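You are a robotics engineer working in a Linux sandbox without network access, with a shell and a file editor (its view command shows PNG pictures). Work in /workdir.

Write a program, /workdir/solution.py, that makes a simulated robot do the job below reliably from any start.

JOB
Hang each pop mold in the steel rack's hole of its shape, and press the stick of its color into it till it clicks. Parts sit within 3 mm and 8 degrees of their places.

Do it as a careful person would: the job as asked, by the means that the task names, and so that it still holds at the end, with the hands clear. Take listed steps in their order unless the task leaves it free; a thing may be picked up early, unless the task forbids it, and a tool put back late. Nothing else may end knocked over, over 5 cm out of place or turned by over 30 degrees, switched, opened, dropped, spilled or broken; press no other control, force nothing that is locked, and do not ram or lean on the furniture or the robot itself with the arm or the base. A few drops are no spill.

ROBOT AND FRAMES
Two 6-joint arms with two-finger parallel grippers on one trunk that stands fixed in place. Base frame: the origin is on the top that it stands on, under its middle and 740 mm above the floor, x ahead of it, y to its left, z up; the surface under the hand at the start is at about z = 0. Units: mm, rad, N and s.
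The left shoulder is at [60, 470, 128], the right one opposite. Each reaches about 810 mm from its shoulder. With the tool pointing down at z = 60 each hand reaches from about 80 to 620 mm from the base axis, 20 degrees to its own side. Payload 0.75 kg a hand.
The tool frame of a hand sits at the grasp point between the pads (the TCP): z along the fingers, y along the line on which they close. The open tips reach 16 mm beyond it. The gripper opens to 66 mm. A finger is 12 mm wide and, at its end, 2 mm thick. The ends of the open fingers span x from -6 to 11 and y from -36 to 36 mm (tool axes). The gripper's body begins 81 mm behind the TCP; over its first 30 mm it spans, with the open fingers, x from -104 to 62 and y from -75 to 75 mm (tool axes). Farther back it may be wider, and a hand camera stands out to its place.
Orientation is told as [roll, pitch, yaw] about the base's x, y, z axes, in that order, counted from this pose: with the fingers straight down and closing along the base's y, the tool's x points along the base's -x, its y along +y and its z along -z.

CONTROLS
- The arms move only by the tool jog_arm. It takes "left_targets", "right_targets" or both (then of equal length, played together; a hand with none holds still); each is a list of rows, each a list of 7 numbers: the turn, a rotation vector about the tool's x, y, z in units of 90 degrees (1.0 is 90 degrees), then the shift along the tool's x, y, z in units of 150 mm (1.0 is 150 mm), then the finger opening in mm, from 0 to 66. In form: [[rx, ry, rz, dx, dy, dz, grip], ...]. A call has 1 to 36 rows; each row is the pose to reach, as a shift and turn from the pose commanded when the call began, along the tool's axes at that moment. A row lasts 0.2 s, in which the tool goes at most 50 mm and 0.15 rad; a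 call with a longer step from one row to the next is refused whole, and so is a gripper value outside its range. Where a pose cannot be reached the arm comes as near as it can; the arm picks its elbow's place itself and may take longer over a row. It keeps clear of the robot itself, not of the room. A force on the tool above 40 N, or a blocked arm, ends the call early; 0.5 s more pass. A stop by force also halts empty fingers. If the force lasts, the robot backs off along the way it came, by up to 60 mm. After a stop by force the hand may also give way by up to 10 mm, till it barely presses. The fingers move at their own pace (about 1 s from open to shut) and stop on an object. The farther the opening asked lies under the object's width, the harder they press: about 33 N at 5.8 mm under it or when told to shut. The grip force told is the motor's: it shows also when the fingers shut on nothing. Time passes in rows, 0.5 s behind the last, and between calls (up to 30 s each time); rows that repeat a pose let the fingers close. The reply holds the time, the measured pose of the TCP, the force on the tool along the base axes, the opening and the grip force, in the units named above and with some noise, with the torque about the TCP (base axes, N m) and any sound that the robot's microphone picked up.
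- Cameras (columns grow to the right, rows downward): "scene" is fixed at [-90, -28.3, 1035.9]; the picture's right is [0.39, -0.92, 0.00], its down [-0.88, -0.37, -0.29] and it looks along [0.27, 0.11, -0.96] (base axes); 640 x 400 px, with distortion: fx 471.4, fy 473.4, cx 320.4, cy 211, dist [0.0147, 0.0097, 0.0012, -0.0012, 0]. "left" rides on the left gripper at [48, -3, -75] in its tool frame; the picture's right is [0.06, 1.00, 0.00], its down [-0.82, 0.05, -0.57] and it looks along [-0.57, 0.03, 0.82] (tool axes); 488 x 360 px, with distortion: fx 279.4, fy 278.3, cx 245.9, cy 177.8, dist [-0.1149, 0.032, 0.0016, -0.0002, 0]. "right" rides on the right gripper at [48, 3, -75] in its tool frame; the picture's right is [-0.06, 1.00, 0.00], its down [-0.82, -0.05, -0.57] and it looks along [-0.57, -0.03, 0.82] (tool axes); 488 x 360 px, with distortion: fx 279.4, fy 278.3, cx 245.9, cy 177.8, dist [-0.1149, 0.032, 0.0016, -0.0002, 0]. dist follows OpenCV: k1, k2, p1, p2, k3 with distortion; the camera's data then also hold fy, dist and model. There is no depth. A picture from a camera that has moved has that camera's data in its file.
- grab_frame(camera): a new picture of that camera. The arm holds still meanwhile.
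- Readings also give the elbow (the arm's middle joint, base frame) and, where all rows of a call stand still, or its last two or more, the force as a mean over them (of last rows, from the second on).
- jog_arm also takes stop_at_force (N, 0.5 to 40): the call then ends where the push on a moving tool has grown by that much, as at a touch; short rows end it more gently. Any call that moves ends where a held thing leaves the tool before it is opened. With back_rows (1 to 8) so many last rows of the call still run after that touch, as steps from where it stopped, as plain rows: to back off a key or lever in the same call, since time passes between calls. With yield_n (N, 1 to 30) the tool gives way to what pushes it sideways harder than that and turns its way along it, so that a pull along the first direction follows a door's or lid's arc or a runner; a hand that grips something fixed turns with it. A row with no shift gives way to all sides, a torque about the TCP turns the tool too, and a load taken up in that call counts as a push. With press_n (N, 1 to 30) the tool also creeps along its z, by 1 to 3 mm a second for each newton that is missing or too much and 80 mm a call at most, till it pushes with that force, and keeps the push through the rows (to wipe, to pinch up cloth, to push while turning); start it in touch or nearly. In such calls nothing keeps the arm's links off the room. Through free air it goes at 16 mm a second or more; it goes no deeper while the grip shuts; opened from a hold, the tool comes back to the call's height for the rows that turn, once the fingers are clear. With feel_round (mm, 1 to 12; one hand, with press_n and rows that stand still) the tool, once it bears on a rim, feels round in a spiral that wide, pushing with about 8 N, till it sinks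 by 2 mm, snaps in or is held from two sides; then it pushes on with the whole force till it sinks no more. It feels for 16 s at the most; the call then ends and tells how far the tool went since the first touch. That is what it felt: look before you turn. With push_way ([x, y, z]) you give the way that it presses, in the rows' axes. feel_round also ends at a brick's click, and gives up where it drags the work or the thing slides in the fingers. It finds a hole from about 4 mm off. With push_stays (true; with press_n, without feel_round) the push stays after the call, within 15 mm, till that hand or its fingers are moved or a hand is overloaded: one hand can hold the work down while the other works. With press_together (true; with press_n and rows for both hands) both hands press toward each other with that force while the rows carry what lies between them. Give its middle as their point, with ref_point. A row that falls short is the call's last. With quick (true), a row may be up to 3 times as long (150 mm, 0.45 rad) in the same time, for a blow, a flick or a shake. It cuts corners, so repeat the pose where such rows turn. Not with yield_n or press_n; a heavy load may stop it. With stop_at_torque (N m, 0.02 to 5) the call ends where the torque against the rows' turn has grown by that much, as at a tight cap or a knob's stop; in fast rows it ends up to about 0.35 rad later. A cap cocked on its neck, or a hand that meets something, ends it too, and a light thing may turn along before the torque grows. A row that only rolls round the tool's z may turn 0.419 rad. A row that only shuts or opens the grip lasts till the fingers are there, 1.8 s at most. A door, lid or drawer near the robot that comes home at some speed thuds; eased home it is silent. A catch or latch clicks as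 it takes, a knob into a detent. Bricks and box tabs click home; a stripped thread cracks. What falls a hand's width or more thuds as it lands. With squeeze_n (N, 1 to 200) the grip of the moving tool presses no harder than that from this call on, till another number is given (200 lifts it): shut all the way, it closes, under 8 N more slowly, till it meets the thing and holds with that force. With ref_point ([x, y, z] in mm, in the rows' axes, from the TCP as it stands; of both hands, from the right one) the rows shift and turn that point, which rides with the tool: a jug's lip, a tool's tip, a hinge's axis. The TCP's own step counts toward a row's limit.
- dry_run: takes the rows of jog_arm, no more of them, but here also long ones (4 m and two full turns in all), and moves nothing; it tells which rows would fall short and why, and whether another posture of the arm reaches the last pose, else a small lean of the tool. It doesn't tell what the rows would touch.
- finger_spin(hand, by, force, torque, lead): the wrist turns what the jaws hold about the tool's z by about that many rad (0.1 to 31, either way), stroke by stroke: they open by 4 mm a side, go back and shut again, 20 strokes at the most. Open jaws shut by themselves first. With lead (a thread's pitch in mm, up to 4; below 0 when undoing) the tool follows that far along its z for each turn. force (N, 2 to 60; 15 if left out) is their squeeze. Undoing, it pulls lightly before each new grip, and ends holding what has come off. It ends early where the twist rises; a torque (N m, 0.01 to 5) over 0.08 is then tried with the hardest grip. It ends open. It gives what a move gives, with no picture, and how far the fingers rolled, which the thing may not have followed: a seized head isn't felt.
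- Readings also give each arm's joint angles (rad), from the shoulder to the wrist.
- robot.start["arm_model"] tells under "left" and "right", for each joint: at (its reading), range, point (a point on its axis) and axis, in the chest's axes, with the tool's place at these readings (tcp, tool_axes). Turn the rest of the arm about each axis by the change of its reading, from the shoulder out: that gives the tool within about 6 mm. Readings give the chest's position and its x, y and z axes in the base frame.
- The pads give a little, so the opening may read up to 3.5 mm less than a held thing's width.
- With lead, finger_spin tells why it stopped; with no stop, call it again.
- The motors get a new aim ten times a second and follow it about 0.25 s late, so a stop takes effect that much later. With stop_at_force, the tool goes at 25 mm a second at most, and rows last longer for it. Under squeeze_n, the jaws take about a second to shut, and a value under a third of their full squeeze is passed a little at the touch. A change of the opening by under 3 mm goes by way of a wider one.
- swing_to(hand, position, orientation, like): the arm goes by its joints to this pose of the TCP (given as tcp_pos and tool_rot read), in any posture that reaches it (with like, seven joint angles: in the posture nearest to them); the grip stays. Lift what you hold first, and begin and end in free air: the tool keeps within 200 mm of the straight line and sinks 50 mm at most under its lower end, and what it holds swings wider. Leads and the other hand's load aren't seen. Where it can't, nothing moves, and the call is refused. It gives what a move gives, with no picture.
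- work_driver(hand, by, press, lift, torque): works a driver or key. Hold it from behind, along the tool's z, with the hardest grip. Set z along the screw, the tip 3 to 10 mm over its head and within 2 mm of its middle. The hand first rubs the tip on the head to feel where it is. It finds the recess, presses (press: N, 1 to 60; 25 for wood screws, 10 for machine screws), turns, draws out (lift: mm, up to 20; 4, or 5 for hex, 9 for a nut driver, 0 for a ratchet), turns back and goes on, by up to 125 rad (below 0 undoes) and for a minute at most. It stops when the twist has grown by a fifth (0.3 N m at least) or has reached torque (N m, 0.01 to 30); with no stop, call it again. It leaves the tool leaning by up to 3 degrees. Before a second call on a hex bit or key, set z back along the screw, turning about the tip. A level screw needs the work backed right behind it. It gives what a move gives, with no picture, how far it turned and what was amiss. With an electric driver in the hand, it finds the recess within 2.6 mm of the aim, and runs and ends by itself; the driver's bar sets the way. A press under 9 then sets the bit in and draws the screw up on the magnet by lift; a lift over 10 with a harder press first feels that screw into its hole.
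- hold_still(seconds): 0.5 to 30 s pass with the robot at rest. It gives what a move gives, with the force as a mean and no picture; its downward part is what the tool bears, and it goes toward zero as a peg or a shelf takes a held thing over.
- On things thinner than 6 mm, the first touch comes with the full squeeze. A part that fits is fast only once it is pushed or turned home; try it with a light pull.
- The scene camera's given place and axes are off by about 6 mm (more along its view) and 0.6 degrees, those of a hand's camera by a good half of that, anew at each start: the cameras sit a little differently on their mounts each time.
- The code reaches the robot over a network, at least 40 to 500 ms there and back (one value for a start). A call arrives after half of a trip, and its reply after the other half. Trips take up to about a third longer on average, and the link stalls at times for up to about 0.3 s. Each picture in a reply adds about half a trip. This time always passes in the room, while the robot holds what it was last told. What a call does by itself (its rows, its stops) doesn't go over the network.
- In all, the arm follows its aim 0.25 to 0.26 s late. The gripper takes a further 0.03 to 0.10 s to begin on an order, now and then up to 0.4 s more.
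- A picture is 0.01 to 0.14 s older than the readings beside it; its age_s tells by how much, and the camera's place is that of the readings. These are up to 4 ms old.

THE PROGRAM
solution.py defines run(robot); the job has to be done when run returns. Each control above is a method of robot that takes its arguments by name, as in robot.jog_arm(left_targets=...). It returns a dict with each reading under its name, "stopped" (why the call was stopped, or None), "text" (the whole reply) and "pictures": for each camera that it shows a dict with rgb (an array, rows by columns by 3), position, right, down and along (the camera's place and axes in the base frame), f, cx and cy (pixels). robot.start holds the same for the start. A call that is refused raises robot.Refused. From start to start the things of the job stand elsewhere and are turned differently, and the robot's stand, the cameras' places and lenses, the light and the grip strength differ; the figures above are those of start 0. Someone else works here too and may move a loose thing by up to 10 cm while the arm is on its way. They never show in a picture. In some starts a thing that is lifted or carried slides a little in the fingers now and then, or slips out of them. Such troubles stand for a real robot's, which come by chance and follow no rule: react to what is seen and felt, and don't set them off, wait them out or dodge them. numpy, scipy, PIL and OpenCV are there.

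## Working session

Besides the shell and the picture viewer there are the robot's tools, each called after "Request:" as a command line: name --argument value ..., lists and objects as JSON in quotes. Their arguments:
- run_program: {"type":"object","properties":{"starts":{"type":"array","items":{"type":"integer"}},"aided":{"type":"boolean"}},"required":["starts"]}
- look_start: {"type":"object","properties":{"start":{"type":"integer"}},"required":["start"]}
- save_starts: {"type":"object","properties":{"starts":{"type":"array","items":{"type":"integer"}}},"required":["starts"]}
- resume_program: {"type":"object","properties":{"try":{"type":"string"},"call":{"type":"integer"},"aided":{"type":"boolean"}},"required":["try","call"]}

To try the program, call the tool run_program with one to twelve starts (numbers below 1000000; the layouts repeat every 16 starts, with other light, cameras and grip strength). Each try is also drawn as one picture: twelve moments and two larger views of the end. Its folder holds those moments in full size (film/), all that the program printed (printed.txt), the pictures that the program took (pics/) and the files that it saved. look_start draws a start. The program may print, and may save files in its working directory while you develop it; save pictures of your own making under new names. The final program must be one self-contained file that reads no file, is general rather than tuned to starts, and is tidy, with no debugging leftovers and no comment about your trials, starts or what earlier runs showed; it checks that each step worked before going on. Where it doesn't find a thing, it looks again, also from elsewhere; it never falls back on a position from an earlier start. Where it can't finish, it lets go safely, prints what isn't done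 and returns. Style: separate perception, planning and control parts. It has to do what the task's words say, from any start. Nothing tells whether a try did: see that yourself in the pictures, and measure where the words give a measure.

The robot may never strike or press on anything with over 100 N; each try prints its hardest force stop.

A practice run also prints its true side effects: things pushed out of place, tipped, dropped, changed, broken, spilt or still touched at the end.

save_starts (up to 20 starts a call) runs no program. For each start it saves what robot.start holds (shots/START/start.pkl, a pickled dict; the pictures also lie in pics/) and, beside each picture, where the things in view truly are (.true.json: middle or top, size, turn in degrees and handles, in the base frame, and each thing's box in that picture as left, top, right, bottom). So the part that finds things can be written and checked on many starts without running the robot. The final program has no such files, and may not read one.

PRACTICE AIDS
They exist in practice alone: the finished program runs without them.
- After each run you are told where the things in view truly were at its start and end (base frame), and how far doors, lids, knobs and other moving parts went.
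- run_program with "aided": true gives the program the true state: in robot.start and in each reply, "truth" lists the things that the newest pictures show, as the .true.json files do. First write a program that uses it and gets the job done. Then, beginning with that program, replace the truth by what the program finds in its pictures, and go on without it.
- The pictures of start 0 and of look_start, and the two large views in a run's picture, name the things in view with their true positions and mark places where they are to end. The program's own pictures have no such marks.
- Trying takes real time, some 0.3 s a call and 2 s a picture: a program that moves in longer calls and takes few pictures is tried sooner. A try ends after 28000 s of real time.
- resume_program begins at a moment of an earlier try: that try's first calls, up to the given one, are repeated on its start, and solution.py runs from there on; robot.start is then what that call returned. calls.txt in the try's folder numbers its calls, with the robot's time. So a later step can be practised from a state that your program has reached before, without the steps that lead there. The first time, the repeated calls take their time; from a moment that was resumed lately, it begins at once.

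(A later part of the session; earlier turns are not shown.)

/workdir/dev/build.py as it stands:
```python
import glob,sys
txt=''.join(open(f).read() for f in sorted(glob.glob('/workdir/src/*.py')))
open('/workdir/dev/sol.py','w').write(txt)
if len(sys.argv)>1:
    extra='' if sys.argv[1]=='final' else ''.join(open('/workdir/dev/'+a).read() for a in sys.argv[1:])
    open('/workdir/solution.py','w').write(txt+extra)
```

```bash
cd /workdir && cat src/c_perception.py src/d_calibration.py
```

```text
# =====================================================================================
# Perception: one picture
# =====================================================================================

class View:
    """A picture, its lens, and the best known pose of its camera."""

    NEUTRAL, DARK = -1, -2

    def __init__(self, picture, pose=None):
        self.focal = np.array([picture["f"], picture.get("fy", picture["f"])], float)
        self.centre = np.array([picture["cx"], picture["cy"]], float)
        self.warp = np.array(picture.get("dist", np.zeros(5)), float)
        self.told = np.eye(4)
        self.told[:3] = np.array([picture[key] for key in ("right", "down", "along", "position")]).T
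        self.told[:3, :3] = Rotation.from_matrix(self.told[:3, :3]).as_matrix()
        self.pose = self.told if pose is None else pose
        self.screens = []        # (pose, solid, margin) of the robot's own parts in sight
        self.load = None         # (pose, solids) of the part that the hand holds

        rgb = cv2.GaussianBlur(picture["rgb"].astype(np.float32), (0, 0), 0.6)
        self.size = np.array(rgb.shape[1::-1])
        high, low = rgb.max(2), rgb.min(2)
        pale = (high - low < 0.3 * high) & (high > 60) & (high < 250)
        white = np.percentile(rgb[pale], 70, axis=0) if pale.sum() > 500 else np.full(3, 170.0)
        tint = np.median(rgb[pale] / rgb[pale].mean(1, keepdims=True), axis=0) if pale.sum() > 500 else np.ones(3)
        self.rgb = (rgb / (tint * white.mean())).astype(np.float32)      # the table is about 1
        self.grey = np.log(self.rgb.mean(2) + 0.06)
        hue, saturation, value = cv2.split(cv2.cvtColor(self.rgb, cv2.COLOR_RGB2HSV))
        off = np.stack([np.abs((hue - HUES[colour] + 180) % 360 - 180) for colour in COLOURS])
        coloured = (saturation > 0.27) & (saturation * value > 0.07) & (off.min(0) < 35)
        self.labels = np.where(coloured, off.argmin(0), np.where(value < 0.5, self.DARK, self.NEUTRAL))
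        self.dark = (self.labels == self.DARK).astype(np.float32)

    def moved_to(self, pose):
        """The same camera, hand and load at another pose, to work out what it would see."""
        twin, change = copy.copy(self), pose @ inverse(self.pose)
        twin.pose = pose
        twin.screens = [(change @ place, solid, margin) for place, solid, margin in self.screens]
        twin.load = self.load and (change @ self.load[0], self.load[1])
        return twin

    def mask(self, colour):
        return self.labels == COLOURS.index(colour)

    def pixels(self, local):
        """Pixels of points given in the camera's frame."""
        depth = np.maximum(local[..., 2], 1.0)
        x, y = np.clip(local[..., 0] / depth, -2.5, 2.5), np.clip(local[..., 1] / depth, -2.5, 2.5)
        k1, k2, p1, p2, k3 = self.warp
        r2 = x * x + y * y
        gain = 1 + r2 * (k1 + r2 * (k2 + r2 * k3))
        return np.stack([x * gain + 2 * p1 * x * y + p2 * (r2 + 2 * x * x),
                         y * gain + p1 * (r2 + 2 * y * y) + 2 * p2 * x * y], -1) * self.focal + self.centre

    def project(self, points, frame=np.eye(4)):
        return self.pixels(carry(inverse(self.pose) @ frame, points))

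    def inside(self, pixels, border=2):
        return ((pixels >= border) & (pixels <= self.size - 1 - border)).all(-1)

    def at_height(self, pixel, z):
        """The point at that height which a pixel shows, or None above the horizon."""
        matrix = np.array([[self.focal[0], 0, self.centre[0]], [0, self.focal[1], self.centre[1]], [0, 0, 1]])
        flat = cv2.undistortPoints(np.array([[pixel]], float), matrix, self.warp)[0, 0]
        ray = self.pose[:3, :3] @ np.r_[flat, 1]
        return self.pose[:3, 3] + ray * (z - self.pose[2, 3]) / ray[2] if ray[2] < -0.1 else None

    def unscreened(self, points, frame, screens=()):
        """Which points of a frame are in the picture and behind none of the screening solids."""
        world = carry(frame, points)
        local = carry(inverse(self.pose), world)
        free = (local[:, 2] > 20) & self.inside(self.pixels(local), 3)
        held = [(self.load[0], solid, 3.0) for solid in self.load[1]] if self.load else []
        for pose, solid, margin in [*self.screens, *held, *screens]:
            back = inverse(pose)
            free &= ~solid.blocks((back @ self.pose)[:3, 3], carry(back, world), margin)
        return free

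    def paint(self, canvas, pose, solids, origin=(0, 0), scale=1.0):
        """Fill the silhouettes of convex solids."""
        for solid in solids:
            pixels = (self.project(solid.corners, pose) - origin + 0.5) * scale - 0.5
            hull = cv2.convexHull(np.round(np.clip(pixels, -2000, 2000) * 16).astype(np.int32))
            cv2.fillConvexPoly(canvas, hull, 1, cv2.LINE_8, 4)
        return canvas


def sample(image, pixels):
    pixels = pixels.astype(np.float32)
    return cv2.remap(image, pixels[..., 0], pixels[..., 1], cv2.INTER_LINEAR, borderMode=cv2.BORDER_REPLICATE)


# =====================================================================================
# Perception: fitting a model's edges to a picture
# =====================================================================================

@dataclass
class Edges:
    """Points on a model's edges. An outline has the thing's colour to one side only."""
    points: np.ndarray
    tangents: np.ndarray
    outline: np.ndarray

    @classmethod
    def along(cls, corners, spacing, outline=False):
        """Evenly spread points along a closed line, kept clear of its corners."""
        sides = np.roll(corners, -1, 0) - corners
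        lengths = np.linalg.norm(sides, axis=1)
        counts = np.maximum(np.round(lengths / spacing), lengths > 0.3 * spacing).astype(int)
        side = np.repeat(np.arange(len(corners)), counts)
        share = (np.concatenate([np.arange(count) for count in counts]) + 0.75) / (counts[side] + 0.5)
        return cls(corners[side] + sides[side] * share[:, None], unit(sides[side]), np.full(len(side), outline))

    @classmethod
    def join(cls, groups):
        return cls(*(np.concatenate([getattr(group, key) for group in groups])
                     for key in ("points", "tangents", "outline")))

    def __getitem__(self, chosen):
        return Edges(self.points[chosen], self.tangents[chosen], self.outline[chosen])

    def __len__(self):
        return len(self.points)

    def in_picture(self, view, pose):
        """Their pixels and their normals in the picture."""
        pixels = view.project(self.points, pose)
        along = unit(view.project(self.points + 0.3 * self.tangents, pose) - pixels)
        return pixels, np.stack([along[..., 1], -along[..., 0]], -1)


@dataclass
class Fit:
    pose: np.ndarray
    support: float = 0.0         # how many edge points the picture confirms
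    count: int = 0               # how many should be in sight
    information: np.ndarray = field(default_factory=lambda: np.zeros((6, 6)))
    share: float = 1.0           # what share of its edges nothing hides

    @property
    def quality(self):
        return self.support / max(self.count, 1)


def nearest_edges(view, edges, pose, reach, mask):
    """For each edge point: the edge that the picture has near it, its normal and a weight."""
    pixels, normals = edges.in_picture(view, pose)
    steps = np.arange(-reach - 2, reach + 2.01, 0.5)
    line = pixels[:, None] + steps[:, None] * normals[:, None]
    beside = 1.1 * np.stack([-normals[:, 1], normals[:, 0]], -1)[:, None]
    profile = sum(sample(view.rgb, line + k * beside) for k in (-1, 0, 1)) / 3
    slope = np.linalg.norm(profile[:, 2:] - profile[:, :-2], axis=2) / np.sqrt(3)
    level = profile.mean(2)[:, 1:-1] + 0.06
    steps = steps[4:-4]
    before, here, after = slope[:, 2:-4], slope[:, 3:-3], slope[:, 4:-2]
    contrast = here / level[:, 3:-3]
    strength = contrast / (contrast + 0.02) * (contrast > 0.006) * ((here >= before) & (here > after))
    if mask is not None:
        own = sample(mask, line)
        shaded = np.maximum(own, sample(view.dark, line))
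        leaves = np.clip(1.5 * (own[:, :-8] - own[:, 8:]), 0, 1) * contrast / (contrast + 0.06)
        strength = strength * np.where(edges.outline[:, None], leaves, np.minimum(shaded[:, :-8], shaded[:, 8:]))
    best = (strength * np.exp(-0.5 * (steps / reach) ** 2)).argmax(1)
    chosen = np.arange(len(best)), best
    bend = np.minimum(before[chosen] - 2 * here[chosen] + after[chosen], -1e-9)
    offset = steps[best] + np.clip(0.25 * (before[chosen] - after[chosen]) / bend, -0.5, 0.5)
    return pixels + offset[:, None] * normals, normals, strength[chosen]


def fit_edges(view, model, pose, prior, reaches, mask=None):
    """Move a pose till the model's edges lie on the picture's.

    model(pose) gives the edges in sight; prior(pose) gives misfits in standard deviations.
    """
    nudges = [to_pose(step) for step in np.diag([1e-4] * 3 + [1e-2] * 3)]
    sizes = np.array([1e-4] * 3 + [1e-2] * 3)
    fit = Fit(pose)
    for reach in reaches:
        edges = model(pose)
        if len(edges) < 8:
            return Fit(pose)
        found, normals, weights = nearest_edges(view, edges, pose, reach, mask)

        def misfit(trial):
            return np.r_[((view.project(edges.points, trial) - found) * normals).sum(1), prior(trial)]

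        count = len(edges)
        for tolerance in (0.5 * reach, 0.3 * reach, 0.25 * reach):
            error = misfit(pose)
            slopes = (np.array([misfit(pose @ nudge) for nudge in nudges]) - error).T / sizes
            trust = np.ones(len(error))
            trust[:count] = weights / (1 + (error[:count] / tolerance) ** 2) / (0.45 * reach) ** 2
            normal = slopes.T @ (slopes * trust[:, None]) + np.diag([1.0] * 3 + [1e-4] * 3)
            pose = pose @ to_pose(-np.linalg.solve(normal, slopes.T @ (trust * error)))
        support = (np.minimum(1.5 * weights, 1) * np.exp(-0.5 * (misfit(pose)[:count] / 0.8) ** 2)).sum()
        fit = Fit(pose, support, count, slopes[:count].T @ (slopes[:count] * trust[:count, None]))
    return fit


def near(reference, turn, offset):
    """A prior: the pose is the reference, give or take so much about and along its axes."""
    back, spread = inverse(reference), np.r_[np.broadcast_to(turn, 3), np.broadcast_to(offset, 3)]
    return lambda pose: to_step(back @ pose) / spread


def scattered(pose):
    """A pose, and six more a little to its sides."""
    return [pose] + [moved(pose, offset) for offset in ring(ellipse(7, corners=6), 0)]


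def level_at(z, give, slant=0.0, tilt=DEG):
    """A prior: the origin is at that height and z leans by that much, anywhere and any way round."""
    def misfit(pose):
        leaning = [lean(pose) - slant] if slant > 0.2 else pose[:2, 2]
        return np.r_[(pose[2, 3] - z) / give, np.array(leaning) / tilt]
    return misfit


def search_level(view, edges, z, middle, span, headings, scales=(1.0,), keep=6):
    """Best poses of a flat, level model at height z within span of a middle, by its edges alone."""
    cell = max(1.5, np.linalg.norm(np.r_[middle, z] - view.pose[:3, 3]) / view.focal[0])
    half = int(np.linalg.norm(edges.points, axis=1).max() * max(scales) / cell) + 3
    xs, ys = (m + cell * np.arange(-int(s / cell) - half, int(s / cell) + half + 1) for m, s in zip(middle, span))
    grid = np.stack(np.broadcast_arrays(xs[None], ys[:, None], float(z)), -1)
    seen = view.unscreened(grid.reshape(-1, 3), np.eye(4)).reshape(grid.shape[:2])
    flat = sample(view.grey, view.project(grid))
    gx, gy = cv2.Sobel(flat, -1, 1, 0) / 8, cv2.Sobel(flat, -1, 0, 1) / 8
    doubled = np.dstack([gx * gx - gy * gy, 2 * gx * gy]) * (seen / (gx * gx + gy * gy + 0.01 ** 2))[..., None]
    doubled = cv2.GaussianBlur(doubled.astype(np.float32), (0, 0), 1.0)
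    rows, columns = doubled.shape[0] - 2 * half, doubled.shape[1] - 2 * half
    found = []
    for angle, scale in itertools.product(headings, scales):
        cells = np.round(carry(turn_z(angle), edges.points)[:, :2] * scale / cell).astype(int) + half
        across = 2 * (np.arctan2(edges.tangents[:, 1], edges.tangents[:, 0]) + angle) + np.pi
        score = np.zeros((rows, columns), np.float32)
        for (i, j), way in zip(cells, np.c_[np.cos(across), np.sin(across)].astype(np.float32)):
            window = doubled[j:j + rows, i:i + columns]
            score += window[..., 0] * way[0] + window[..., 1] * way[1]
        for _ in range(2):
            j, i = np.unravel_index(score.argmax(), score.shape)
            spot = np.array([xs[i + half], ys[j + half], z])
            spot = view.pose[:3, 3] + (spot - view.pose[:3, 3]) / scale
            found.append((score[j, i], shift(*spot) @ turn_z(angle)))
            score[max(j - 8, 0):j + 9, max(i - 8, 0):i + 9] = -np.inf
    best = []
    for _, pose in sorted(found, key=lambda entry: -entry[0]):
        if len(best) < keep and all(gap > 15 or angle > 8 * DEG for gap, angle in (apart(pose, b) for b in best)):
            best.append(pose)
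    return best


# =====================================================================================
# Perception: the rack, the things round it, and the fingers
# =====================================================================================

HOLE_EDGES = {colour: Edges.along(carry(hole(colour), ring(section(colour, CUTS[colour][0]), 0)), 4.0)
              for colour in COLOURS}
RACK_EDGES = Edges.join([*HOLE_EDGES.values(), Edges.along(ring(rectangle(170, 40), 0), 8.0)])

BLOCK_HOLES = np.array([(33 * i, -32 if i % 2 else 32) for i in range(-2, 3)], float)
BLOCK_EDGES = Edges.join(
    [Edges.along(ring(ellipse(8, corners=12) + middle, 0), 4.0) for middle in BLOCK_HOLES]
    + [Edges.along(ring(rectangle(95, 58, bevel=5), 0), 8.0)])

FINGER_LINES = np.array([[[12.8, 13.3, -10], [7.5, 1.6, 16.5]], [[7.5, 0.15, 16.5], [-2.3, 0.15, 16.5]],
                         [[-2.3, 0.15, 16.5], [-19.1, 4.7, -30]]])


def fit_plate(view, edges, pose, prior, reaches, screens=()):
    def model(trial):
        return edges[view.unscreened(edges.points, trial, screens)]
    return fit_edges(view, model, pose, prior, reaches)


def plate_fits(view, edges, z):
    """Likely poses of the rack's or the block's top anywhere on the table, from afar, best first."""
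    guesses = search_level(view, edges[::2], z, (280, 0), (300, 600), np.arange(0, 360, 3) * DEG, keep=10)
    fits = [fit_plate(view, edges, guess @ turn_z(way), level_at(z, 8), (4, 3, 2, 1.5))
            for guess in guesses for way in (0, np.pi)]
    return sorted(fits, key=lambda fit: -fit.support)


def find_rack(view):
    fit = plate_fits(view, RACK_EDGES, RACK_TOP)[0]
    return levelled(fit.pose, RACK_TOP) if fit.support > 0.5 * len(RACK_EDGES) else None


def find_block(view):
    """The block's pose, or None. Most of its holes must show, darker than its top."""
    holes = ring(BLOCK_HOLES, 0)
    for fit in plate_fits(view, BLOCK_EDGES, BLOCK_TOP):
        inside, *beside = (sample(view.grey, view.project(holes + (step, 0, 0), fit.pose)[None])[0]
                           for step in (0, -17, 17))
        if fit.support > 0.5 * len(BLOCK_EDGES) and (inside < np.min(beside, axis=0) - 0.25).sum() >= 3:
            return levelled(fit.pose, BLOCK_TOP)
    return None


def find_filled_rack(view, rack, colours):
    """The rack from afar, not far from where it was, by its edges and the molds that hang in it; or None."""
    seats = np.array([hole(colour)[:3, 3] for colour in colours])
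    edges = RACK_EDGES[np.linalg.norm(RACK_EDGES.points[:, None] - seats, axis=2).min(1) > 30]
    masks = [cv2.blur(view.mask(colour).astype(np.float32), (9, 9)) for colour in colours]

    def molds_seen(pose):
        pixels = view.project(seats + (0, 0, COLLAR_DEPTH), pose)
        return sum(sample(mask, pixel[None, None])[0, 0] for mask, pixel in zip(masks, pixels))

    guesses = [shift(*spot[:2], RACK_TOP) @ turn_z(heading(rack[:3, 0]) + turn * DEG) @ shift(*-seat)
               for colour, seat in zip(colours, seats)
               for _, spot, _ in patches(view, view.mask(colour), RACK_TOP + COLLAR_DEPTH)
               if np.linalg.norm(spot - carry(rack, seat[None])) < 200 for turn in range(-45, 46, 2)]
    fits = [fit_plate(view, edges, guess, near(guess, (DEG, DEG, 2 * DEG), 5), (4, 3, 2, 1.5))
            for guess in sorted(guesses, key=molds_seen, reverse=True)[:100]]
    fit = max(fits, key=lambda trial: trial.quality + molds_seen(trial.pose) / len(colours), default=None)
    if fit is None or fit.quality < 0.4 or molds_seen(fit.pose) < 0.5 * len(colours):
        return None
    return levelled(fit.pose, RACK_TOP)


def find_rack_near(view, rack, span):
    """The rack in a hand's picture, within span of where it is thought to be, either way round."""
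    spread = np.arange(-3, 4) * 3 * DEG * span / 60
    headings = heading(rack[:3, 0]) + np.r_[spread, spread + np.pi]
    guesses = search_level(view, RACK_EDGES[::2], RACK_TOP, rack[:2, 3], (span, span), headings, (0.95, 1, 1.05))
    fits = [fit_plate(view, RACK_EDGES, guess, near(guess, 4 * DEG, 15), (8, 6, 4, 3, 2, 2)) for guess in guesses]
    return max(fits, key=lambda fit: fit.support)


def patches(view, mask, z):
    """For each patch of a mask: its pixel, the point at height z that this shows, and its area in mm2."""
    _, _, stats, middles = cv2.connectedComponentsWithStats(mask.astype(np.uint8))
    for pixel, count in zip(middles[1:], stats[1:, cv2.CC_STAT_AREA]):
        spot = view.at_height(pixel, z) if count > 12 else None
        if spot is not None and -130 < spot[0] < 800 and abs(spot[1]) < 780:
            yield pixel, spot, count * (np.linalg.norm(spot - view.pose[:3, 3]) / view.focal[0]) ** 2


def find_leaflet(view):
    """The leaflet's pose, from the row of five coloured discs in its lower corner, or None."""
    pitch, first = 34.4, carry(turn_x(-LEAFLET_LEAN), np.array([[19.0, 0, 45]]))[0]
    discs = [(i, spot) for i, colour in enumerate(COLOURS)
             for _, spot, area in patches(view, view.mask(colour), first[2]) if 200 < area < 1100]
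    best, least = None, np.inf
    for (i, a), (j, b) in itertools.combinations(discs, 2):
        if j - i < 3 or abs(np.linalg.norm(b - a) / (j - i) - pitch) > 3:
            continue
        step = (b - a) / (j - i)
        misses = [min([np.linalg.norm(spot - a - (k - i) * step) for m, spot in discs if m == k] + [10])
                  for k in range(5)]
        if sum(misses) < min(least, 15):
            best, least = shift(*(a - i * step)) @ turn_z(heading(step)) @ shift(*-first), sum(misses)
    return best


def find_carton(view):
    """The pose of the red carton, which is far larger than any part, or None."""
    for _, spot, area in patches(view, view.mask("red"), 100.0):
        if area > 6500:
            return shift(*spot[:2], 0)
    return None


def fit_fingers(view, tool, gap):
    """The tool's pose as the hand's own camera sees it, from the outline of the open fingers."""
    points, tangents = [], []
    for side, (line, count) in itertools.product((-1, 1), zip(FINGER_LINES, (14, 5, 20))):
        start, end = (line + [0, gap / 2, 0]) * [1, side, 1]
        points.append(start + (end - start) * (np.arange(count)[:, None] + 1) / (count + 1))
        tangents.append(np.tile(unit(end - start) * -side, (count, 1)))
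    edges = Edges(np.vstack(points), np.vstack(tangents), np.ones(2 * 39, bool))
    return fit_edges(view, lambda _: edges, tool, near(tool, 0.5 * DEG, 5.0), (30, 20, 10, 5, 3, 2), view.dark)


# =====================================================================================
# Perception: calibrating the arms on the rack
# =====================================================================================

class Calibration:
    """What the motors' readings miss: each joint's zero and each hand camera's seat.

    Both are solved from sightings of the rack and of the fingers, together with the rack's pose.
    An arm's errors are six joint zeros, six for its camera's seat and three for its foot.
    """

    SPREAD = np.r_[np.array([1.5, 1, 1, 3, 2, 2]) * DEG, [0.3 * DEG] * 3, 2, 2, 4, 1, 1, 1]
    RACK_JITTER = np.diag(np.r_[np.array([0.45, 0.15, 0.1]) * DEG, 0.25, 0.25, 0.5] ** 2)
    FINGER_JITTER = np.diag(np.r_[[0.15 * DEG] * 3, 0.4, 0.4, 0.8] ** 2)

    def __init__(self, arms, seats):
        self.arms, self.seats = arms, seats
        self.errors = {hand: np.zeros(len(self.SPREAD)) for hand in HANDS}
        self.finger_sightings, self.rack_sightings, self.racks = [], [], []

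    def links(self, hand, q, errors=None):
        """The true frames of the upper arm, the forearm and the tool for joint readings."""
        errors = self.errors[hand] if errors is None else errors
        return [shift(*errors[12:]) @ link for link in self.arms[hand].links(q + errors[:6])]

    def tool(self, hand, q):
        return self.links(hand, q)[2]

    def seat(self, hand):
        """The camera's true pose in the tool's frame."""
        return self.seats[hand] @ to_pose(self.errors[hand][6:12])

    def joints(self, hand, tool):
        """The joint readings at which the tool truly has these poses."""
        errors = self.errors[hand]
        return self.arms[hand].solve(shift(*-errors[12:]) @ tool) - errors[:6]

    @property
    def rack(self):
        x, y, angle = self.racks[-1]
        return shift(x, y, RACK_TOP) @ turn_z(angle)

    def rack_stands_at(self, pose):
        """Begin a new account of the rack's pose: it was first found, or has been moved."""
        self.racks.append(np.array([pose[0, 3], pose[1, 3], heading(pose[:3, 0])]))

    @staticmethod
    def _whitener(information, jitter):
        spread = np.linalg.inv(information + np.diag([10.0] * 3 + [1e-3] * 3)) + jitter
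        return np.linalg.inv(np.linalg.cholesky(spread))

    def add_fingers(self, hand, camera, fit):
        whitener = self._whitener(fit.information, self.FINGER_JITTER)
        self.finger_sightings.append((hand, inverse(fit.pose) @ camera, whitener))

    def add_rack(self, hand, q, camera, fit):
        whitener = self._whitener(fit.information / 4, self.RACK_JITTER)
        self.rack_sightings.append((hand, q, len(self.racks) - 1, inverse(fit.pose) @ camera, whitener))

    def solve(self):
        size = len(self.SPREAD)
        racks_before = np.array(self.racks).ravel()
        rack_spread = np.tile([25, 25, 5 * DEG], len(self.racks))

        def soften(error):
            return error / (1 + error @ error / 25) ** 0.4

        def misfits(x):
            errors = dict(zip(HANDS, (x[:size], x[size:2 * size])))
            seats = {hand: self.seats[hand] @ to_pose(errors[hand][6:12]) for hand in HANDS}
            racks = [shift(a, b, RACK_TOP) @ turn_z(c) for a, b, c in x[2 * size:].reshape(-1, 3)]
            out = [errors[hand] / self.SPREAD for hand in HANDS] + [(x[2 * size:] - racks_before) / rack_spread]
            for hand, camera, whitener in self.finger_sightings:
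                out.append(soften(whitener @ to_step(camera @ inverse(seats[hand]))))
            for hand, q, stand, camera, whitener in self.rack_sightings:
                expected = self.links(hand, q, errors[hand])[2] @ seats[hand]
                out.append(soften(whitener @ to_step(camera @ inverse(expected) @ racks[stand])))
            return np.concatenate(out)

        start = np.concatenate([self.errors[hand] for hand in HANDS] + [racks_before])
        scale = np.r_[self.SPREAD, self.SPREAD, rack_spread]
        result = least_squares(lambda step: misfits(start + step * scale), np.zeros(len(start)), method="lm",
                               xtol=1e-4, ftol=1e-4, max_nfev=12 * len(start))
        x = start + result.x * scale
        self.errors = dict(zip(HANDS, (x[:size], x[size:2 * size])))
        self.racks = list(x[2 * size:].reshape(-1, 3))
```

```bash
cd /workdir && python3 dev/build.py dbg.py
```

```text
(no output)
```

Request:
run_program --starts '[0,7,12,5]' --aided true

```text
start 0: the program ran to its end; ended at 3685 s after 1847 calls; force stops 0; side effects: none; picture: runs/010_start0/film.png
truly, at the start (base frame, mm): steel mold rack middle [196.0, 82.0, 36.0], turned 65.0 degrees; red pop mold middle [129.0, 326.0, 41.0], turned -3.0 degrees; yellow pop mold middle [392.0, 152.0, 41.0], turned 146.0 degrees; green pop mold middle [394.0, 310.0, 41.0], turned -98.0 degrees; purple pop mold middle [228.0, 348.0, 41.0], turned -17.0 degrees; orange pop mold middle [227.0, 449.0, 41.0], turned -73.0 degrees; red pop stick middle [283.0, 20.0, 27.0], turned -70.0 degrees; yellow pop stick middle [16.0, -225.0, 27.0], turned -41.0 degrees; green pop stick middle [424.0, -165.0, 27.0], turned -8.0 degrees; purple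 pop stick middle [140.0, -215.0, 27.0], turned -55.0 degrees; orange pop stick middle [356.0, -143.0, 27.0], turned -137.0 degrees; ice pop leaflet middle [549.0, 77.0, 133.0], turned -88.0 degrees; drying block middle [245.0, -255.0, 26.0], turned -90.0 degrees
truly, at the end (base frame, mm): steel mold rack middle [196.0, 82.0, 36.0], turned 65.0 degrees; red pop mold middle [169.0, 25.0, 49.0], turned 60.0 degrees; yellow pop mold middle [249.0, 198.0, 49.0], turned 155.0 degrees; green pop mold middle [223.0, 140.0, 49.0], turned -114.0 degrees; purple pop mold middle [142.0, -33.0, 49.0], turned -55.0 degrees; orange pop mold middle [195.0, 82.0, 49.0], turned -116.0 degrees; red pop stick middle [169.0, 25.0, 88.0], turned -113.0 degrees; yellow pop stick middle [249.0, 198.0, 88.0], turned -116.0 degrees; green pop stick middle [223.0, 140.0, 88.0], turned -113.0 degrees; purple pop stick middle [142.0, -33.0, 88.0], turned 65.0 degrees; orange pop stick middle [195.0, 82.0, 88.0], turned 69.0 degrees; drying block middle [245.0, -255.0, 26.0], turned -90.0 degrees
Not done: the purple mold was not seen in its place (the purple mold was not found).
Not done: the yellow mold was not seen in its place (the yellow mold was not found).
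Not done: the purple stick was not seen in its place (the purple stick has clicked, but was not seen in its place).
Not done: the orange stick was not seen in its place (the fingers did not get round the orange stick).
Not done: the yellow stick was not seen in its place (the yellow stick has clicked, but was not seen in its place).

start 7: the program ran to its end; ended at 2539 s after 1112 calls; force stops 0; side effects: none; picture: runs/010_start7/film.png
truly, at the start (base frame, mm): steel mold rack middle [196.0, 172.0, 36.0], turned -88.0 degrees; red pop mold middle [348.0, 154.0, 41.0], turned -117.0 degrees; yellow pop mold middle [42.0, 204.0, 41.0], turned 104.0 degrees; green pop mold middle [197.0, 461.0, 41.0], turned -169.0 degrees; purple pop mold middle [362.0, 257.0, 41.0], turned -34.0 degrees; orange pop mold middle [341.0, 393.0, 41.0], turned 164.0 degrees; red pop stick middle [151.0, -307.0, 56.0], turned 35.0 degrees; yellow pop stick middle [382.0, 52.0, 27.0], turned 22.0 degrees; green pop stick middle [407.0, 120.0, 23.0], turned -39.0 degrees; purple pop stick middle [24.0, -274.0, 27.0], turned 136.0 degrees; orange pop stick middle [332.0, -349.0, 27.0], turned 1.0 degrees; ice pop leaflet middle [590.0, 44.0, 133.0], turned -92.0 degrees; drying block middle [195.0, -205.0, 26.0], turned -90.0 degrees
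truly, at the end (base frame, mm): steel mold rack middle [196.0, 172.0, 36.0], turned -88.0 degrees; red pop mold middle [193.0, 235.0, 49.0], turned -136.0 degrees; yellow pop mold middle [200.0, 43.0, 49.0], turned 92.0 degrees; green pop mold middle [199.0, 108.0, 49.0], turned 89.0 degrees; purple pop mold middle [191.0, 301.0, 49.0], turned -88.0 degrees; orange pop mold middle [196.0, 171.0, 49.0], turned 92.0 degrees; red pop stick middle [193.0, 235.0, 88.0], turned -86.0 degrees; yellow pop stick middle [200.0, 43.0, 88.0], turned -86.0 degrees; green pop stick middle [199.0, 108.0, 88.0], turned 92.0 degrees; purple pop stick middle [191.0, 301.0, 88.0], turned 95.0 degrees; orange pop stick middle [196.0, 171.0, 88.0], turned -89.0 degrees; drying block middle [195.0, -205.0, 26.0], turned -90.0 degrees; pop bag carton middle [620.0, 590.0, 85.0], turned -97.0 degrees
Not done: the orange mold was not seen in its place (the orange mold was not found).
Not done: the green mold was not seen in its place (the green mold was not found).
Not done: the orange stick was not seen in its place (the orange stick has clicked, but was not seen in its place).
Not done: the green stick was not seen in its place (the green stick has clicked, but was not seen in its place).

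start 12: the program ran to its end; ended at 1443 s after 756 calls; force stops 0; side effects: none; picture: runs/010_start12/film.png
truly, at the start (base frame, mm): steel mold rack middle [291.0, 55.0, 36.0], turned 179.0 degrees; red pop mold middle [176.0, 307.0, 41.0], turned -46.0 degrees; yellow pop mold middle [263.0, 173.0, 41.0], turned 47.0 degrees; green pop mold middle [306.0, 471.0, 41.0], turned 125.0 degrees; purple pop mold middle [317.0, 256.0, 41.0], turned -93.0 degrees; orange pop mold middle [207.0, 382.0, 21.0], turned -96.0 degrees; red pop stick middle [65.0, -273.0, 56.0], turned -25.0 degrees; yellow pop stick middle [343.0, -146.0, 27.0], turned 42.0 degrees; green pop stick middle [44.0, -121.0, 27.0], turned -57.0 degrees; purple pop stick middle [386.0, -270.0, 27.0], turned 76.0 degrees; orange pop stick middle [373.0, -201.0, 27.0], turned -55.0 degrees; drying block middle [136.0, -254.0, 26.0], turned -101.0 degrees; ice pop leaflet middle [617.0, 90.0, 133.0], turned -81.0 degrees
truly, at the end (base frame, mm): steel mold rack middle [291.0, 55.0, 36.0], turned 179.0 degrees; red pop mold middle [355.0, 55.0, 49.0], turned -125.0 degrees; purple pop mold middle [419.0, 53.0, 49.0], turned -61.0 degrees; orange pop mold middle [291.0, 56.0, 49.0], turned -61.0 degrees; red pop stick middle [355.0, 55.0, 88.0], turned 179.0 degrees; yellow pop stick middle [162.0, 58.0, 88.0], turned -178.0 degrees; green pop stick middle [227.0, 57.0, 88.0], turned -180.0 degrees; purple pop stick middle [419.0, 53.0, 88.0], turned -179.0 degrees; orange pop stick middle [291.0, 56.0, 88.0], turned 0.0 degrees; drying block middle [136.0, -254.0, 26.0], turned -101.0 degrees

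start 5: the program ran to its end; ended at 2949 s after 1318 calls; force stops 0; side effects: none; picture: runs/010_start5/film.png
truly, at the start (base frame, mm): steel mold rack middle [235.0, 28.0, 36.0], turned -86.0 degrees; red pop mold middle [93.0, -16.0, 41.0], turned -52.0 degrees; yellow pop mold middle [198.0, 319.0, 41.0], turned -101.0 degrees; green pop mold middle [223.0, 444.0, 41.0], turned -178.0 degrees; purple pop mold middle [71.0, 132.0, 41.0], turned 160.0 degrees; orange pop mold middle [365.0, 332.0, 41.0], turned -66.0 degrees; red pop stick middle [404.0, -381.0, 27.0], turned 175.0 degrees; yellow pop stick middle [420.0, -593.0, 27.0], turned -101.0 degrees; green pop stick middle [350.0, -106.0, 27.0], turned -129.0 degrees; purple pop stick middle [204.0, -389.0, 57.0], turned 99.0 degrees; orange pop stick middle [-19.0, -88.0, 27.0], turned 67.0 degrees; ice pop leaflet middle [544.0, 30.0, 133.0], turned -83.0 degrees; drying block middle [251.0, -338.0, 26.0], turned -70.0 degrees; pop bag carton middle [670.0, 490.0, 85.0], turned -97.0 degrees
truly, at the end (base frame, mm): steel mold rack middle [235.0, 28.0, 36.0], turned -86.0 degrees; red pop mold middle [231.0, 91.0, 49.0], turned -149.0 degrees; yellow pop mold middle [243.0, -100.0, 49.0], turned -86.0 degrees; green pop mold middle [238.0, -36.0, 49.0], turned -86.0 degrees; purple pop mold middle [227.0, 156.0, 49.0], turned 154.0 degrees; orange pop mold middle [235.0, 28.0, 49.0], turned -87.0 degrees; red pop stick middle [231.0, 91.0, 88.0], turned 98.0 degrees; yellow pop stick middle [243.0, -100.0, 88.0], turned 94.0 degrees; green pop stick middle [238.0, -36.0, 88.0], turned -87.0 degrees; purple pop stick middle [227.0, 156.0, 88.0], turned -86.0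 degrees; orange pop stick middle [235.0, 28.0, 88.0], turned -87.0 degrees; drying block middle [251.0, -338.0, 26.0], turned -70.0 degrees
Not done: the purple mold was not seen in its place.
Not done: the red mold was not seen in its place (the red mold was not found).
Not done: the orange mold was not seen in its place.
Not done: the green mold was not seen in its place (the green mold was not found).
Not done: the yellow mold was not seen in its place (the yellow mold met something on its way down).
Not done: the purple stick was not seen in its place (the purple stick has clicked, but was not seen in its place).
Not done: the red stick was not seen in its place (the red stick has clicked, but was not seen in its place).
Not done: the orange stick was not seen in its place (the orange stick has clicked, but was not seen in its place).
Not done: the green stick was not seen in its place (the green stick has clicked, but was not seen in its place).
Not done: the yellow stick was not seen in its place (the yellow stick has clicked, but was not seen in its place).
```

```bash
cd /workdir && grep -v "adv\|^[0-9]* cal " runs/010_start12/say.txt | cut -c1-220
```

```text
20 calibrated [285.9  53.8  72. ] [ 0.  -0.2  0.4  0.8  0.4 -1.5  0.4  0.5  0.1  4.5 -1.   4.1 -0.   0.  -0.2]
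44 calibrated [287.9  54.2  72. ] [ 0.6  0.1 -0.3 -1.5  1.1 -1.1 -0.2 -0.1  0.   0.9  2.8 -1.3 -0.   0.4  0. ]
53 room {'rack': array([287.9,  54.2]), 'block': array([ 135.2, -256. ]), 'leaflet': array([531. ,  62.1]), 'carton': array([659.2, 512.8])} [-11.3  -0.5   0. ] {'purple stick': (array([335.5, 267.2,  23.9]), 63), 'red m
111 not found purple mold [321.7 212.9  27.3]
128 not found purple mold [ 385.4 -277.3   27.3]
128 SETBACK purple mold Impasse('the purple mold was not found')
132 found red mold left [172.9 305.8  82.1] 0
134 pick red mold left slant 14 tilt 14 50.0 to [351.9  53.6  90. ] 0 True
136   last look [-0.   0.   0.3 -0.3 -0.1  0.1]
144   gripped 48.8
146   hold 48.8 [ 0.2 -0.4  1.  -0.3 -0.1  1.2]
147 put red mold [351.9  53.6  90. ] True
150   home seen True [ 0.1 -0.1  0.2]
152   hold 48.6 [ 0.1  3.4 -2.  -1.1  0.3  7.2]
177 seated red mold left [0.5 1.  0.  1.3]
179 found orange mold left [244.8 377.8  23.2] 82
183 pick orange mold left slant 55 tilt 28 50.0 to [288.   54.3  90.2] 0 True
186   last look [-0.6 -0.5  5.4 -1.2  3.8  0.9]
193   gripped 48.8
195   hold 48.8 [ 2.5  0.4 -4.4  1.1  0.7  0.7]
196 put orange mold [288.   54.3  90.2] True
198   home seen True [-0.  -0.1  0.1]
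200   hold 48.8 [-0.1  0.3  0.1 -0.2 -0.  -0.1]
214 seated orange mold left [1.  1.1 0.  1.5]
216 found green mold left [302.6 469.9  81.8] 0
218 pick green mold left slant 0 tilt 0 50.0 to [224.   55.1  90.3] 0 True
220   last look [-0.1  0.2  1.1  0.4  0.4 -0. ]
228   gripped 49.4
230   hold 49.4 [-0.1 -1.   0.9 -0.1 -0.   0.7]
231 put green mold [224.   55.1  90.3] True
233   home seen True [ 0.1  1.  -0.2]
235   hold 49.4 [-0.1  0.3 -1.3 -0.   0.1 -0.6]
251 seated green mold left [0.3 1.2 0.  0. ]
253 found yellow mold left [224.1 219.1  82.2] 0
255 pick yellow mold left slant 0 tilt 0 50.0 to [160.   56.9  90.1] 0 True
257   last look [-0.3  0.  -0.4  0.3  0.6  0.1]
264   gripped 48.8
266   hold 48.8 [ 0.8 -1.9 -0.5  0.5  0.2  0.4]
267 put yellow mold [160.   56.9  90.1] True
269   home seen True [ 0.2 -0.4 -0.4]
271   hold 48.8 [-0.2  1.5  1.5  0.1 -0.1 -0. ]
285 seated yellow mold left [1.2 1.6 0.  0.4]
287 found purple mold left [314.2 254.8  82.3] 0
289 pick purple mold left slant 14 tilt 14 50.0 to [416.2  52.8  89.7] 0 True
291   last look [-0.1 -0.  -0.2 -0.2  0.2 -0.7]
301   gripped 49.5
303   hold 49.5 [ 0.2 -1.5  0.  -0.7  0.   0.1]
304 put purple mold [416.2  52.8  89.7] True
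306   home seen True [-0.8 -0.2  0.1]
308   hold 49.5 [ 0.4  0.6  0.6 -0.1  0.1  0. ]
331 seated purple mold left [1.  0.7 0.  0.2]
334 found purple stick right [ 385.1 -269.4   26.2] 111
336 pick purple stick right slant 3 tilt 108 12.6 to [ 40.  165.   24.8] 68 False
338   last look [   1.8    0.6 -177.6    0.2    0.9   -0.3]
349   gripped 11.0
351   hold 10.9 [-0.  -4.   0.5  0.1  0.  -1.2]
352 put purple stick [ 40.  165.   24.8] False
355   hold 10.9 [ 0.2 -0.  -0.2 -0.   0.  -0.1]
372 found purple stick left [ 45.6 159.6  24.6] 67
374 pick purple stick left slant 55 tilt 12 12.6 to [414.9  53.5  90.5] 0 True
376   last look [ 0.8 -0.1  6.5  0.1  0.5 -0.8]
385   gripped 11.4
387   hold 11.4 [ 0.5 -2.   1.1 -0.4  0.2 -2.6]
388 put purple stick [414.9  53.5  90.5] True
391   home seen True [ 0.5 -0.4  0.4]
394   hold 11.4 [-0.7  1.6  1.1 -0.8 -0.1  0.6]
406   pre-press [-0.3  0.2  1.7] [4.2, -5.4, -0.1]
407 HEARD/STOP snap None
407   press 8 False [ 0.7 -1.3 -1.3] [3.2, -6.0, 10.4] snap None
408   eased [ 0.5 -0.9 -1.3] [3.1, -5.3, 7.7]
413 seated purple stick left [1.6 1.7 0.  4.1]
417 found red stick right [  63.  -274.7   57.6] 3
419 pick red stick right slant 25 tilt 28 21.6 to [351.9  53.3  90.8] 0 True
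421   last look [ -0.3  -1.9 122.6   0.5   1.8   0.6]
430   gripped 11.2
432   hold 11.2 [ 1.5 -0.1  0.4 -3.   0.3  2.8]
433 put red stick [ 280.  -375.    24.8] False
435   hold 11.1 [ 0.4 -0.1  0.9  0.1  0.   0. ]
444 found red stick right [ 279.2 -378.4   24.5] 67
446 pick red stick right slant 22 tilt 45 12.6 to [351.9  53.3  90.8] 0 True
448   last look [-0.3  0.1 -1.2 -0.2 -0.2  0.3]
457   gripped 10.9
459   hold 10.9 [-0.1  0.1 -0.6  0.1  0.2  0.6]
460 put red stick [351.9  53.3  90.8] True
463   home seen True [ 0.5  0.1 -0.1]
466   hold 10.9 [-0.  -2.4  0.3  0.6 -0.1 -0.1]
480   pre-press [ 0.1 -0.8  3.9] [1.6, 3.1, -0.1]
481 HEARD/STOP snap None
481   press 8 False [ 1.3  0.7 -0.3] [-0.1, 7.0, 9.7] snap None
482   eased [ 1.3  0.6 -0.2] [-1.3, 0.6, 3.2]
487 seated red stick right [2.4 2.4 1.4 6.8]
490 found orange stick right [ 371.9 -200.9   25.5] 117
492 pick orange stick right slant 1 tilt 116 11.8 to [ 400.  -285.    25.8] 116 False
494   last look [-0.6 -0.2  3.7 -0.2  0.2 -0.3]
503   gripped 11.2
505   hold 11.2 [-1.  -0.   0.4 -1.2 -0.2  1.5]
506 put orange stick [ 280.  -345.    25.8] False
508   hold 11.2 [-0.8 -0.2  0.4 -0.1 -0.2  0.3]
517 found orange stick right [ 281.1 -344.5   25.3] 117
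519 pick orange stick right slant 21 tilt 96 21.6 to [ 340.  -360.    23.9] 63 False
521   last look [-0.1 -0.1  0.3  0.4 -0.  -0.3]
529   gripped 21.0
531   hold 21.0 [-0.5  0.5  0.6 -0.6 -0.1  0.5]
532 put orange stick [ 295.  -270.    23.9] False
534   hold 21.0 [-0.2  0.1  0.   0.1 -0.   0.1]
543 found orange stick right [ 294.6 -270.4   23.7] 63
545 pick orange stick right slant 43 tilt 20 21.6 to [286.6  54.7  90.9] 0 True
548   last look [ 2.1 -0.3  4.8 -0.6  0.6 -1.8]
557   gripped 21.2
559   hold 21.2 [-0.2 -1.2  0.7 -0.  -0.1 -2. ]
560 put orange stick [286.6  54.7  90.9] True
562   home seen True [ 1.   1.5 -0.8]
565   hold 21.2 [ 0.5 -3.2 -0.  -0.1  0.1  0.9]
567 SETBACK orange stick Setback('the orange stick met something on its way down')
569   hold 21.2 [-0.   0.3 -0.   0.  -0.   0. ]
570 put orange stick [287.6  56.2  90.1] True
572   home seen True [ 0.  -0.1 -0.1]
575   hold 21.2 [ 0.  -0.1  0.1 -0.  -0.  -0. ]
588   pre-press [0.4 0.6 5.3] [-0.6, -1.4, -1.1]
589 HEARD/STOP snap None
589   press 8 False [ 0.7  0.5 -0.4] [0.5, 1.0, 11.1] snap None
590   eased [ 0.8  0.4 -0.3] [-1.6, -3.1, 4.5]
595 seated orange stick right [0.7 0.1 0.1 0.5]
597 found green stick right [  40.8 -122.6   25.4] 117
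599 pick green stick right slant 21 tilt 96 21.6 to [ 295.  -330.    23.9] 63 False
602   last look [-0.7 -0.   3.7  0.1 -0.9 -1.5]
611   gripped 21.2
613   hold 21.2 [ 1.2 -0.1  0.  -0.8  0.1  0.3]
614 put green stick [ 295.  -330.    23.9] False
617   hold 21.2 [ 0.   1.1  0.1  0.1  0.  -1.3]
626 found green stick right [ 295.5 -327.7   20.7] 62
628 pick green stick right slant 42 tilt 20 21.6 to [223.4  54.8  91. ] 0 True
631   last look [ 1.   0.   2.6 -0.4  2.9  0.8]
638   gripped 21.0
640   hold 21.0 [ 0.4 -0.2  0.5 -0.5  0.  -0.3]
641 put green stick [223.4  54.8  91. ] True
644   home seen True [ 0.7  2.3 -0.6]
646   hold 21.0 [ 0.3 -0.2  0.5  0.1  0.  -0.1]
658   pre-press [0.6 0.2 2.6] [-1.7, -4.0, -1.7]
659 HEARD/STOP snap None
659   press 8 False [ 0.5  0.4 -0.6] [-0.7, -3.4, 9.9] snap None
660   eased [ 0.5  0.4 -0.5] [-2.2, -5.1, 3.2]
665 seated green stick right [0.6 0.3 0.  4.7]
667 found yellow stick right [ 341.7 -147.7   25.4] 117
669 pick yellow stick right slant 21 tilt 96 21.6 to [ 295.  -255.    23.9] 63 False
672   last look [  -0.     0.9 -176.7   -0.6    0.1    0.1]
681   gripped 21.0
683   hold 21.0 [ 0.6  0.8 -0.5  1.   0.2 -1.5]
684 put yellow stick [ 295.  -255.    23.9] False
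687   hold 21.0 [-0.7 -0.2  0.2  0.1 -0.2 -0.3]
700 found yellow stick right [ 295.9 -255.2   23.7] 63
702 pick yellow stick right slant 43 tilt 20 21.6 to [159.5  54.7  91.5] 0 True
705   last look [-1.6 -0.1 -1.4 -0.4 -0.8 -1.1]
714   gripped 21.3
716   hold 21.3 [ 0.2 -1.4  1.1  0.1 -0.1 -0.6]
717 put yellow stick [159.5  54.7  91.5] True
719   home seen True [ 1.4  1.6 -0.9]
721   hold 21.3 [ 0.7  0.1  1.7  0.1  0.1 -0.3]
735   pre-press [-2.1  1.8  4. ] [-0.6, 1.1, 1.2]
736 HEARD/STOP snap None
736   press 8 False [-1.2  2.1 -0.9] [-1.4, -4.5, 9.4] snap None
737   eased [-1.2  2.  -0.9] [-1.1, -6.3, 4.4]
742 seated yellow stick right [1.3 0.4 0.  5.1]
745 seated purple stick left [2.5 2.3 0.1 4.6]
748 seated red stick right [1.4 1.6 0.  0.8]
750 seated orange stick right [1.3 0.8 0.  3.4]
752 seated green stick right [0.9 0.8 0.  3.5]
754 seated yellow stick right [1.7 1.3 0.1 1.5]
756 real 2064 cpu 94 sim 1442.7 placed 10
```

```bash
cd /workdir && grep -v "adv\|^[0-9]* cal \|last look\|gripped\|  hold\|eased\|HEARD/STOP snap" runs/010_start7/say.txt | cut -c1-170
```

```text
22 calibrated [190.  173.7  72. ] [ 0.   0.1  0.2 -1.1  2.4  5.2  0.4  0.2 -0.  -2.6 -1.1  2.3 -0.   0.   0.2]
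42 calibrated [192.9 176.3  72. ] [-0.2 -0.7  0.   3.6 -2.1  1.2 -0.   0.1  0.1  0.8  0.6 -1.6 -0.  -0.9 -0.4]
46 room {'rack': array([192.9, 176.3]), 'block': array([ 200.7, -200. ]), 'leaflet': array([496.,  46.]), 'carton': array([567.9, 542.9])} [ 0.4 -3.6  0. ] {'purple mold'
48 found purple mold left [357.  263.8  82.5] 0
50 pick purple mold left slant 14 tilt 14 50.0 to [185.9 304.2  90. ] 0 True
61 put purple mold [185.9 304.2  90. ] True
63   home seen True [-0.1  0.   0.1]
78 seated purple mold left [0.3 0.8 0.  0.7]
80 found red mold left [344.7 161.   83.1] 0
82 pick red mold left slant 0 tilt 0 50.0 to [189.5 240.3  90.1] 0 True
98 put red mold [189.5 240.3  90.1] True
100   home seen True [-0.2 -0.4  0.7]
114 seated red mold left [0.6 0.4 0.  1. ]
116 found orange mold left [333.2 399.   81.9] 0
118 pick orange mold left slant 0 tilt 0 50.0 to [192.7 176.   90.8] 0 True
129 put orange mold [192.7 176.   90.8] True
131   home seen True [-0.1  0.3  0.6]
145 seated orange mold left [0.3 0.  0.  0.7]
147 found green mold left [188.2 464.3  82.5] 0
148 dry left hand would fall short: row 17, 18 (row 17: the arm would meet the robot's body; short by 7.0 mm and 0.0 rad; no clear posture reaches the last pose from here
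151 pick green mold left slant 0 tilt 0 50.0 to [196.2 112.4  91.4] 0 True
166 put green mold [196.2 112.4  91.4] True
168   home seen True [ 0.4 -0.1 -0.4]
183 SETBACK green mold Setback('the green mold met something on its way down')
186 put green mold [196.6 112.3  91.1] True
188   home seen True [-0.2 -0.1 -0.1]
201 seated green mold left [0.3 0.8 0.  1.8]
203 found yellow mold left [ 38.9 204.9  83.8] 0
205 pick yellow mold left slant 0 tilt 0 50.0 to [199.4  48.2  90.9] 0 True
216 put yellow mold [199.4  48.2  90.9] True
218   home seen True [0.5 0.3 0.4]
235 seated yellow mold left [0.8 1.  0.  0.3]
238 found purple stick right [  27.5 -274.5   25.3] 117
240 pick purple stick right slant 21 tilt 96 21.6 to [  40.  -210.    23.9] 63 False
247 REACH ["right hand out of reach, approached as far as the arm can: row 2 (row 2: the arm would meet the robot's body; short by 3.0 mm and 0.0 rad)"]
248 REACH ["right hand out of reach, approached as far as the arm can: row 1 (row 1: the arm would meet the robot's body; short by 3.0 mm and 0.017 rad)"]
249 REACH ["right hand out of reach, approached as far as the arm can: row 1 (row 1: the arm would meet the robot's body; short by 3.0 mm and 0.017 rad)"]
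250 REACH ["right hand out of reach, approached as far as the arm can: row 1 (row 1: the arm would meet the robot's body; short by 3.0 mm and 0.017 rad)"]
255 put purple stick [ 385.  -135.    23.9] False
268 found purple stick right [ 386.6 -134.5   23.9] 63
270 pick purple stick left slant 43 tilt 20 21.6 to [186.9 304.5  92.1] 0 True
288 put purple stick [186.9 304.5  92.1] True
291   home seen True [-1.7  0.2 -1.9]
306   pre-press [-1.3  0.7  1.9] [-0.9, -0.7, -0.9]
307   press 8 False [ 0.6 -0.6 -1.4] [-0.9, 0.5, 8.1] snap None
313 seated purple stick left [0.4 1.  0.1 6.2]
316 found red stick right [ 155.6 -303.    57. ] 3
318 pick red stick right slant 33 tilt 36 21.6 to [ 385.  -135.    23.9] 63 False
331 put red stick [ 385.  -135.    23.9] False
346 found red stick right [ 385.1 -134.6   23.8] 63
347 dry left hand would fall short: row 14, 15, 16, 17, 18 (row 14: the arm would meet the other arm; short by 25.0 mm and 0.035 rad; another posture of the arm reaches t
348 pick red stick left slant 43 tilt 20 21.6 to [190.7 240.2  90.9] 0 True
364 put red stick [190.7 240.2  90.9] True
367   home seen True [-1.2 -0.6  0.1]
379   pre-press [-0.9  0.3  2.5] [-1.2, -1.0, 0.1]
380   press 8 False [-0.4 -0.1 -2. ] [-1.4, 2.0, 8.5] snap None
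386 seated red stick left [0.2 2.3 0.1 6.9]
389 found orange stick right [ 338.  -345.3   25.7] 117
391 pick orange stick right slant 21 tilt 96 21.6 to [ 370.  -150.    23.9] 63 False
404 put orange stick [ 370.  -150.    23.9] False
418 found orange stick right [ 371.6 -149.4   23.7] 63
420 pick orange stick left slant 51 tilt 12 21.6 to [193.7 176.3  91.3] 0 True
438 put orange stick [193.7 176.3  91.3] True
441   home seen True [-0.7 -0.7 -0.1]
452   pre-press [-1.2  1.8  1.7] [-2.7, 2.3, -1.6]
453   press 8 False [-0.1  0.4 -1.4] [-2.3, 3.6, 8.9] snap None
459 seated orange stick left [1.7 4.9 0.  1.9]
459 SETBACK orange stick Impasse('the orange stick has clicked, but was not seen in its place')
461 found green stick left [405.  129.3  24.1] 65
463 pick green stick left slant 37 tilt 28 21.6 to [196.4 112.5  92.1] 0 True
479 put green stick [196.4 112.5  92.1] True
481   home seen True [ 0.1 -0.1  0.2]
489   pre-press [ 0.  -0.3  2.7] [-0.3, -0.1, -0.9]
490   press 8 False [ 0.8 -0.5 -2.1] [3.4, 0.2, 12.1] snap None
496 seated green stick left [0.3 4.2 1.3 6.1]
496 SETBACK green stick Impasse('the green stick has clicked, but was not seen in its place')
498 found yellow stick left [380.6  62.9  25.5] 117
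500 pick yellow stick left slant 21 tilt 96 21.6 to [340.  330.   23.9] 63 False
515 put yellow stick [340.  330.   23.9] False
519 HEARD/STOP None stopped in row 8 (left hand): the held thing left the tool; the commanded pose is now the measured one
519 SETBACK yellow stick Setback('the left arm was stopped: stopped in row 8 (left hand): the held thing left the tool; the commanded pose is now the measured one')
523 SETBACK None Setback('the yellow stick is not in the fingers')
525 found yellow stick left [399.  267.1  24.1] 65
527 pick yellow stick left slant 37 tilt 28 21.6 to [199.7  47.8  92.3] 0 True
530 SETBACK yellow stick Setback('the yellow stick has moved')
533 found yellow stick left [420.3 214.7  23.8] 63
535 pick yellow stick left slant 27 tilt 36 21.6 to [199.7  47.8  92.3] 0 True
555 put yellow stick [199.7  47.8  92.3] True
558   home seen True [-0.1 -0.6 -0.4]
570   pre-press [-0.2 -0.3  2. ] [-2.5, 3.7, -0.9]
571   press 8 False [ 0.1  0.1 -1.5] [2.7, -0.3, 11.5] snap None
577 seated yellow stick left [0.3 2.2 0.  1.1]
579 seated purple stick left [0.8 0.4 0.  6.9]
581 seated red stick left [0.8 2.3 0.1 0.5]
581 not seated orange mold
583 refind rack (np.float64(2.959344498998055), np.float64(0.0010612990428158278))
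583 not seated green mold
584 refind rack (np.float64(2.956105588138381), np.float64(0.0009493859494269603))
586 seated yellow stick left [0.4 2.6 0.  0.9]
586 not seated orange mold
588 refind rack (np.float64(3.051901036602199), np.float64(0.001032819823408195))
588 not found orange mold [193.  175.5  91.2]
648 SETBACK orange mold Impasse('the orange mold was not found')
648 not seated green mold
650 refind rack (np.float64(7.811664959237348), np.float64(0.013278072304587999))
650 not seated green mold
651 refind rack (np.float64(5.851681183033797), np.float64(0.011522143852335184))
651 not found green mold [194.1 105.5  91. ]
714 SETBACK green mold Impasse('the green mold was not found')
775 SETBACK orange mold Impasse('the orange mold was not found')
836 SETBACK green mold Impasse('the green mold was not found')
839 seated purple stick left [0.8 0.2 0.  7. ]
841 seated red stick left [1.3 0.7 0.  7.1]
843 seated yellow stick left [2.3 1.3 0.1 4.9]
904 SETBACK orange mold Impasse('the orange mold was not found')
908 not found green mold [ 517.5 -747.9   27.3]
965 SETBACK green mold Impasse('the green mold was not found')
1027 SETBACK orange mold Impasse('the orange mold was not found')
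1031 not found green mold [ 576.9 -719.5   27.3]
1048 not found green mold [ 656.2 -780.1   27.3]
1069 not found green mold [ 390.8 -815.5   27.3]
1073 not found green mold [ 362.4 -758.3   27.3]
1104 SETBACK green mold Impasse('the green mold was not found')
1106 seated purple stick left [0.7 0.6 0.1 6.6]
1108 seated red stick left [0.8 0.6 0.1 5.1]
1110 seated yellow stick left [2.3 1.1 0.  3. ]
1112 real 2978 cpu 120 sim 2537.9 placed 6
```

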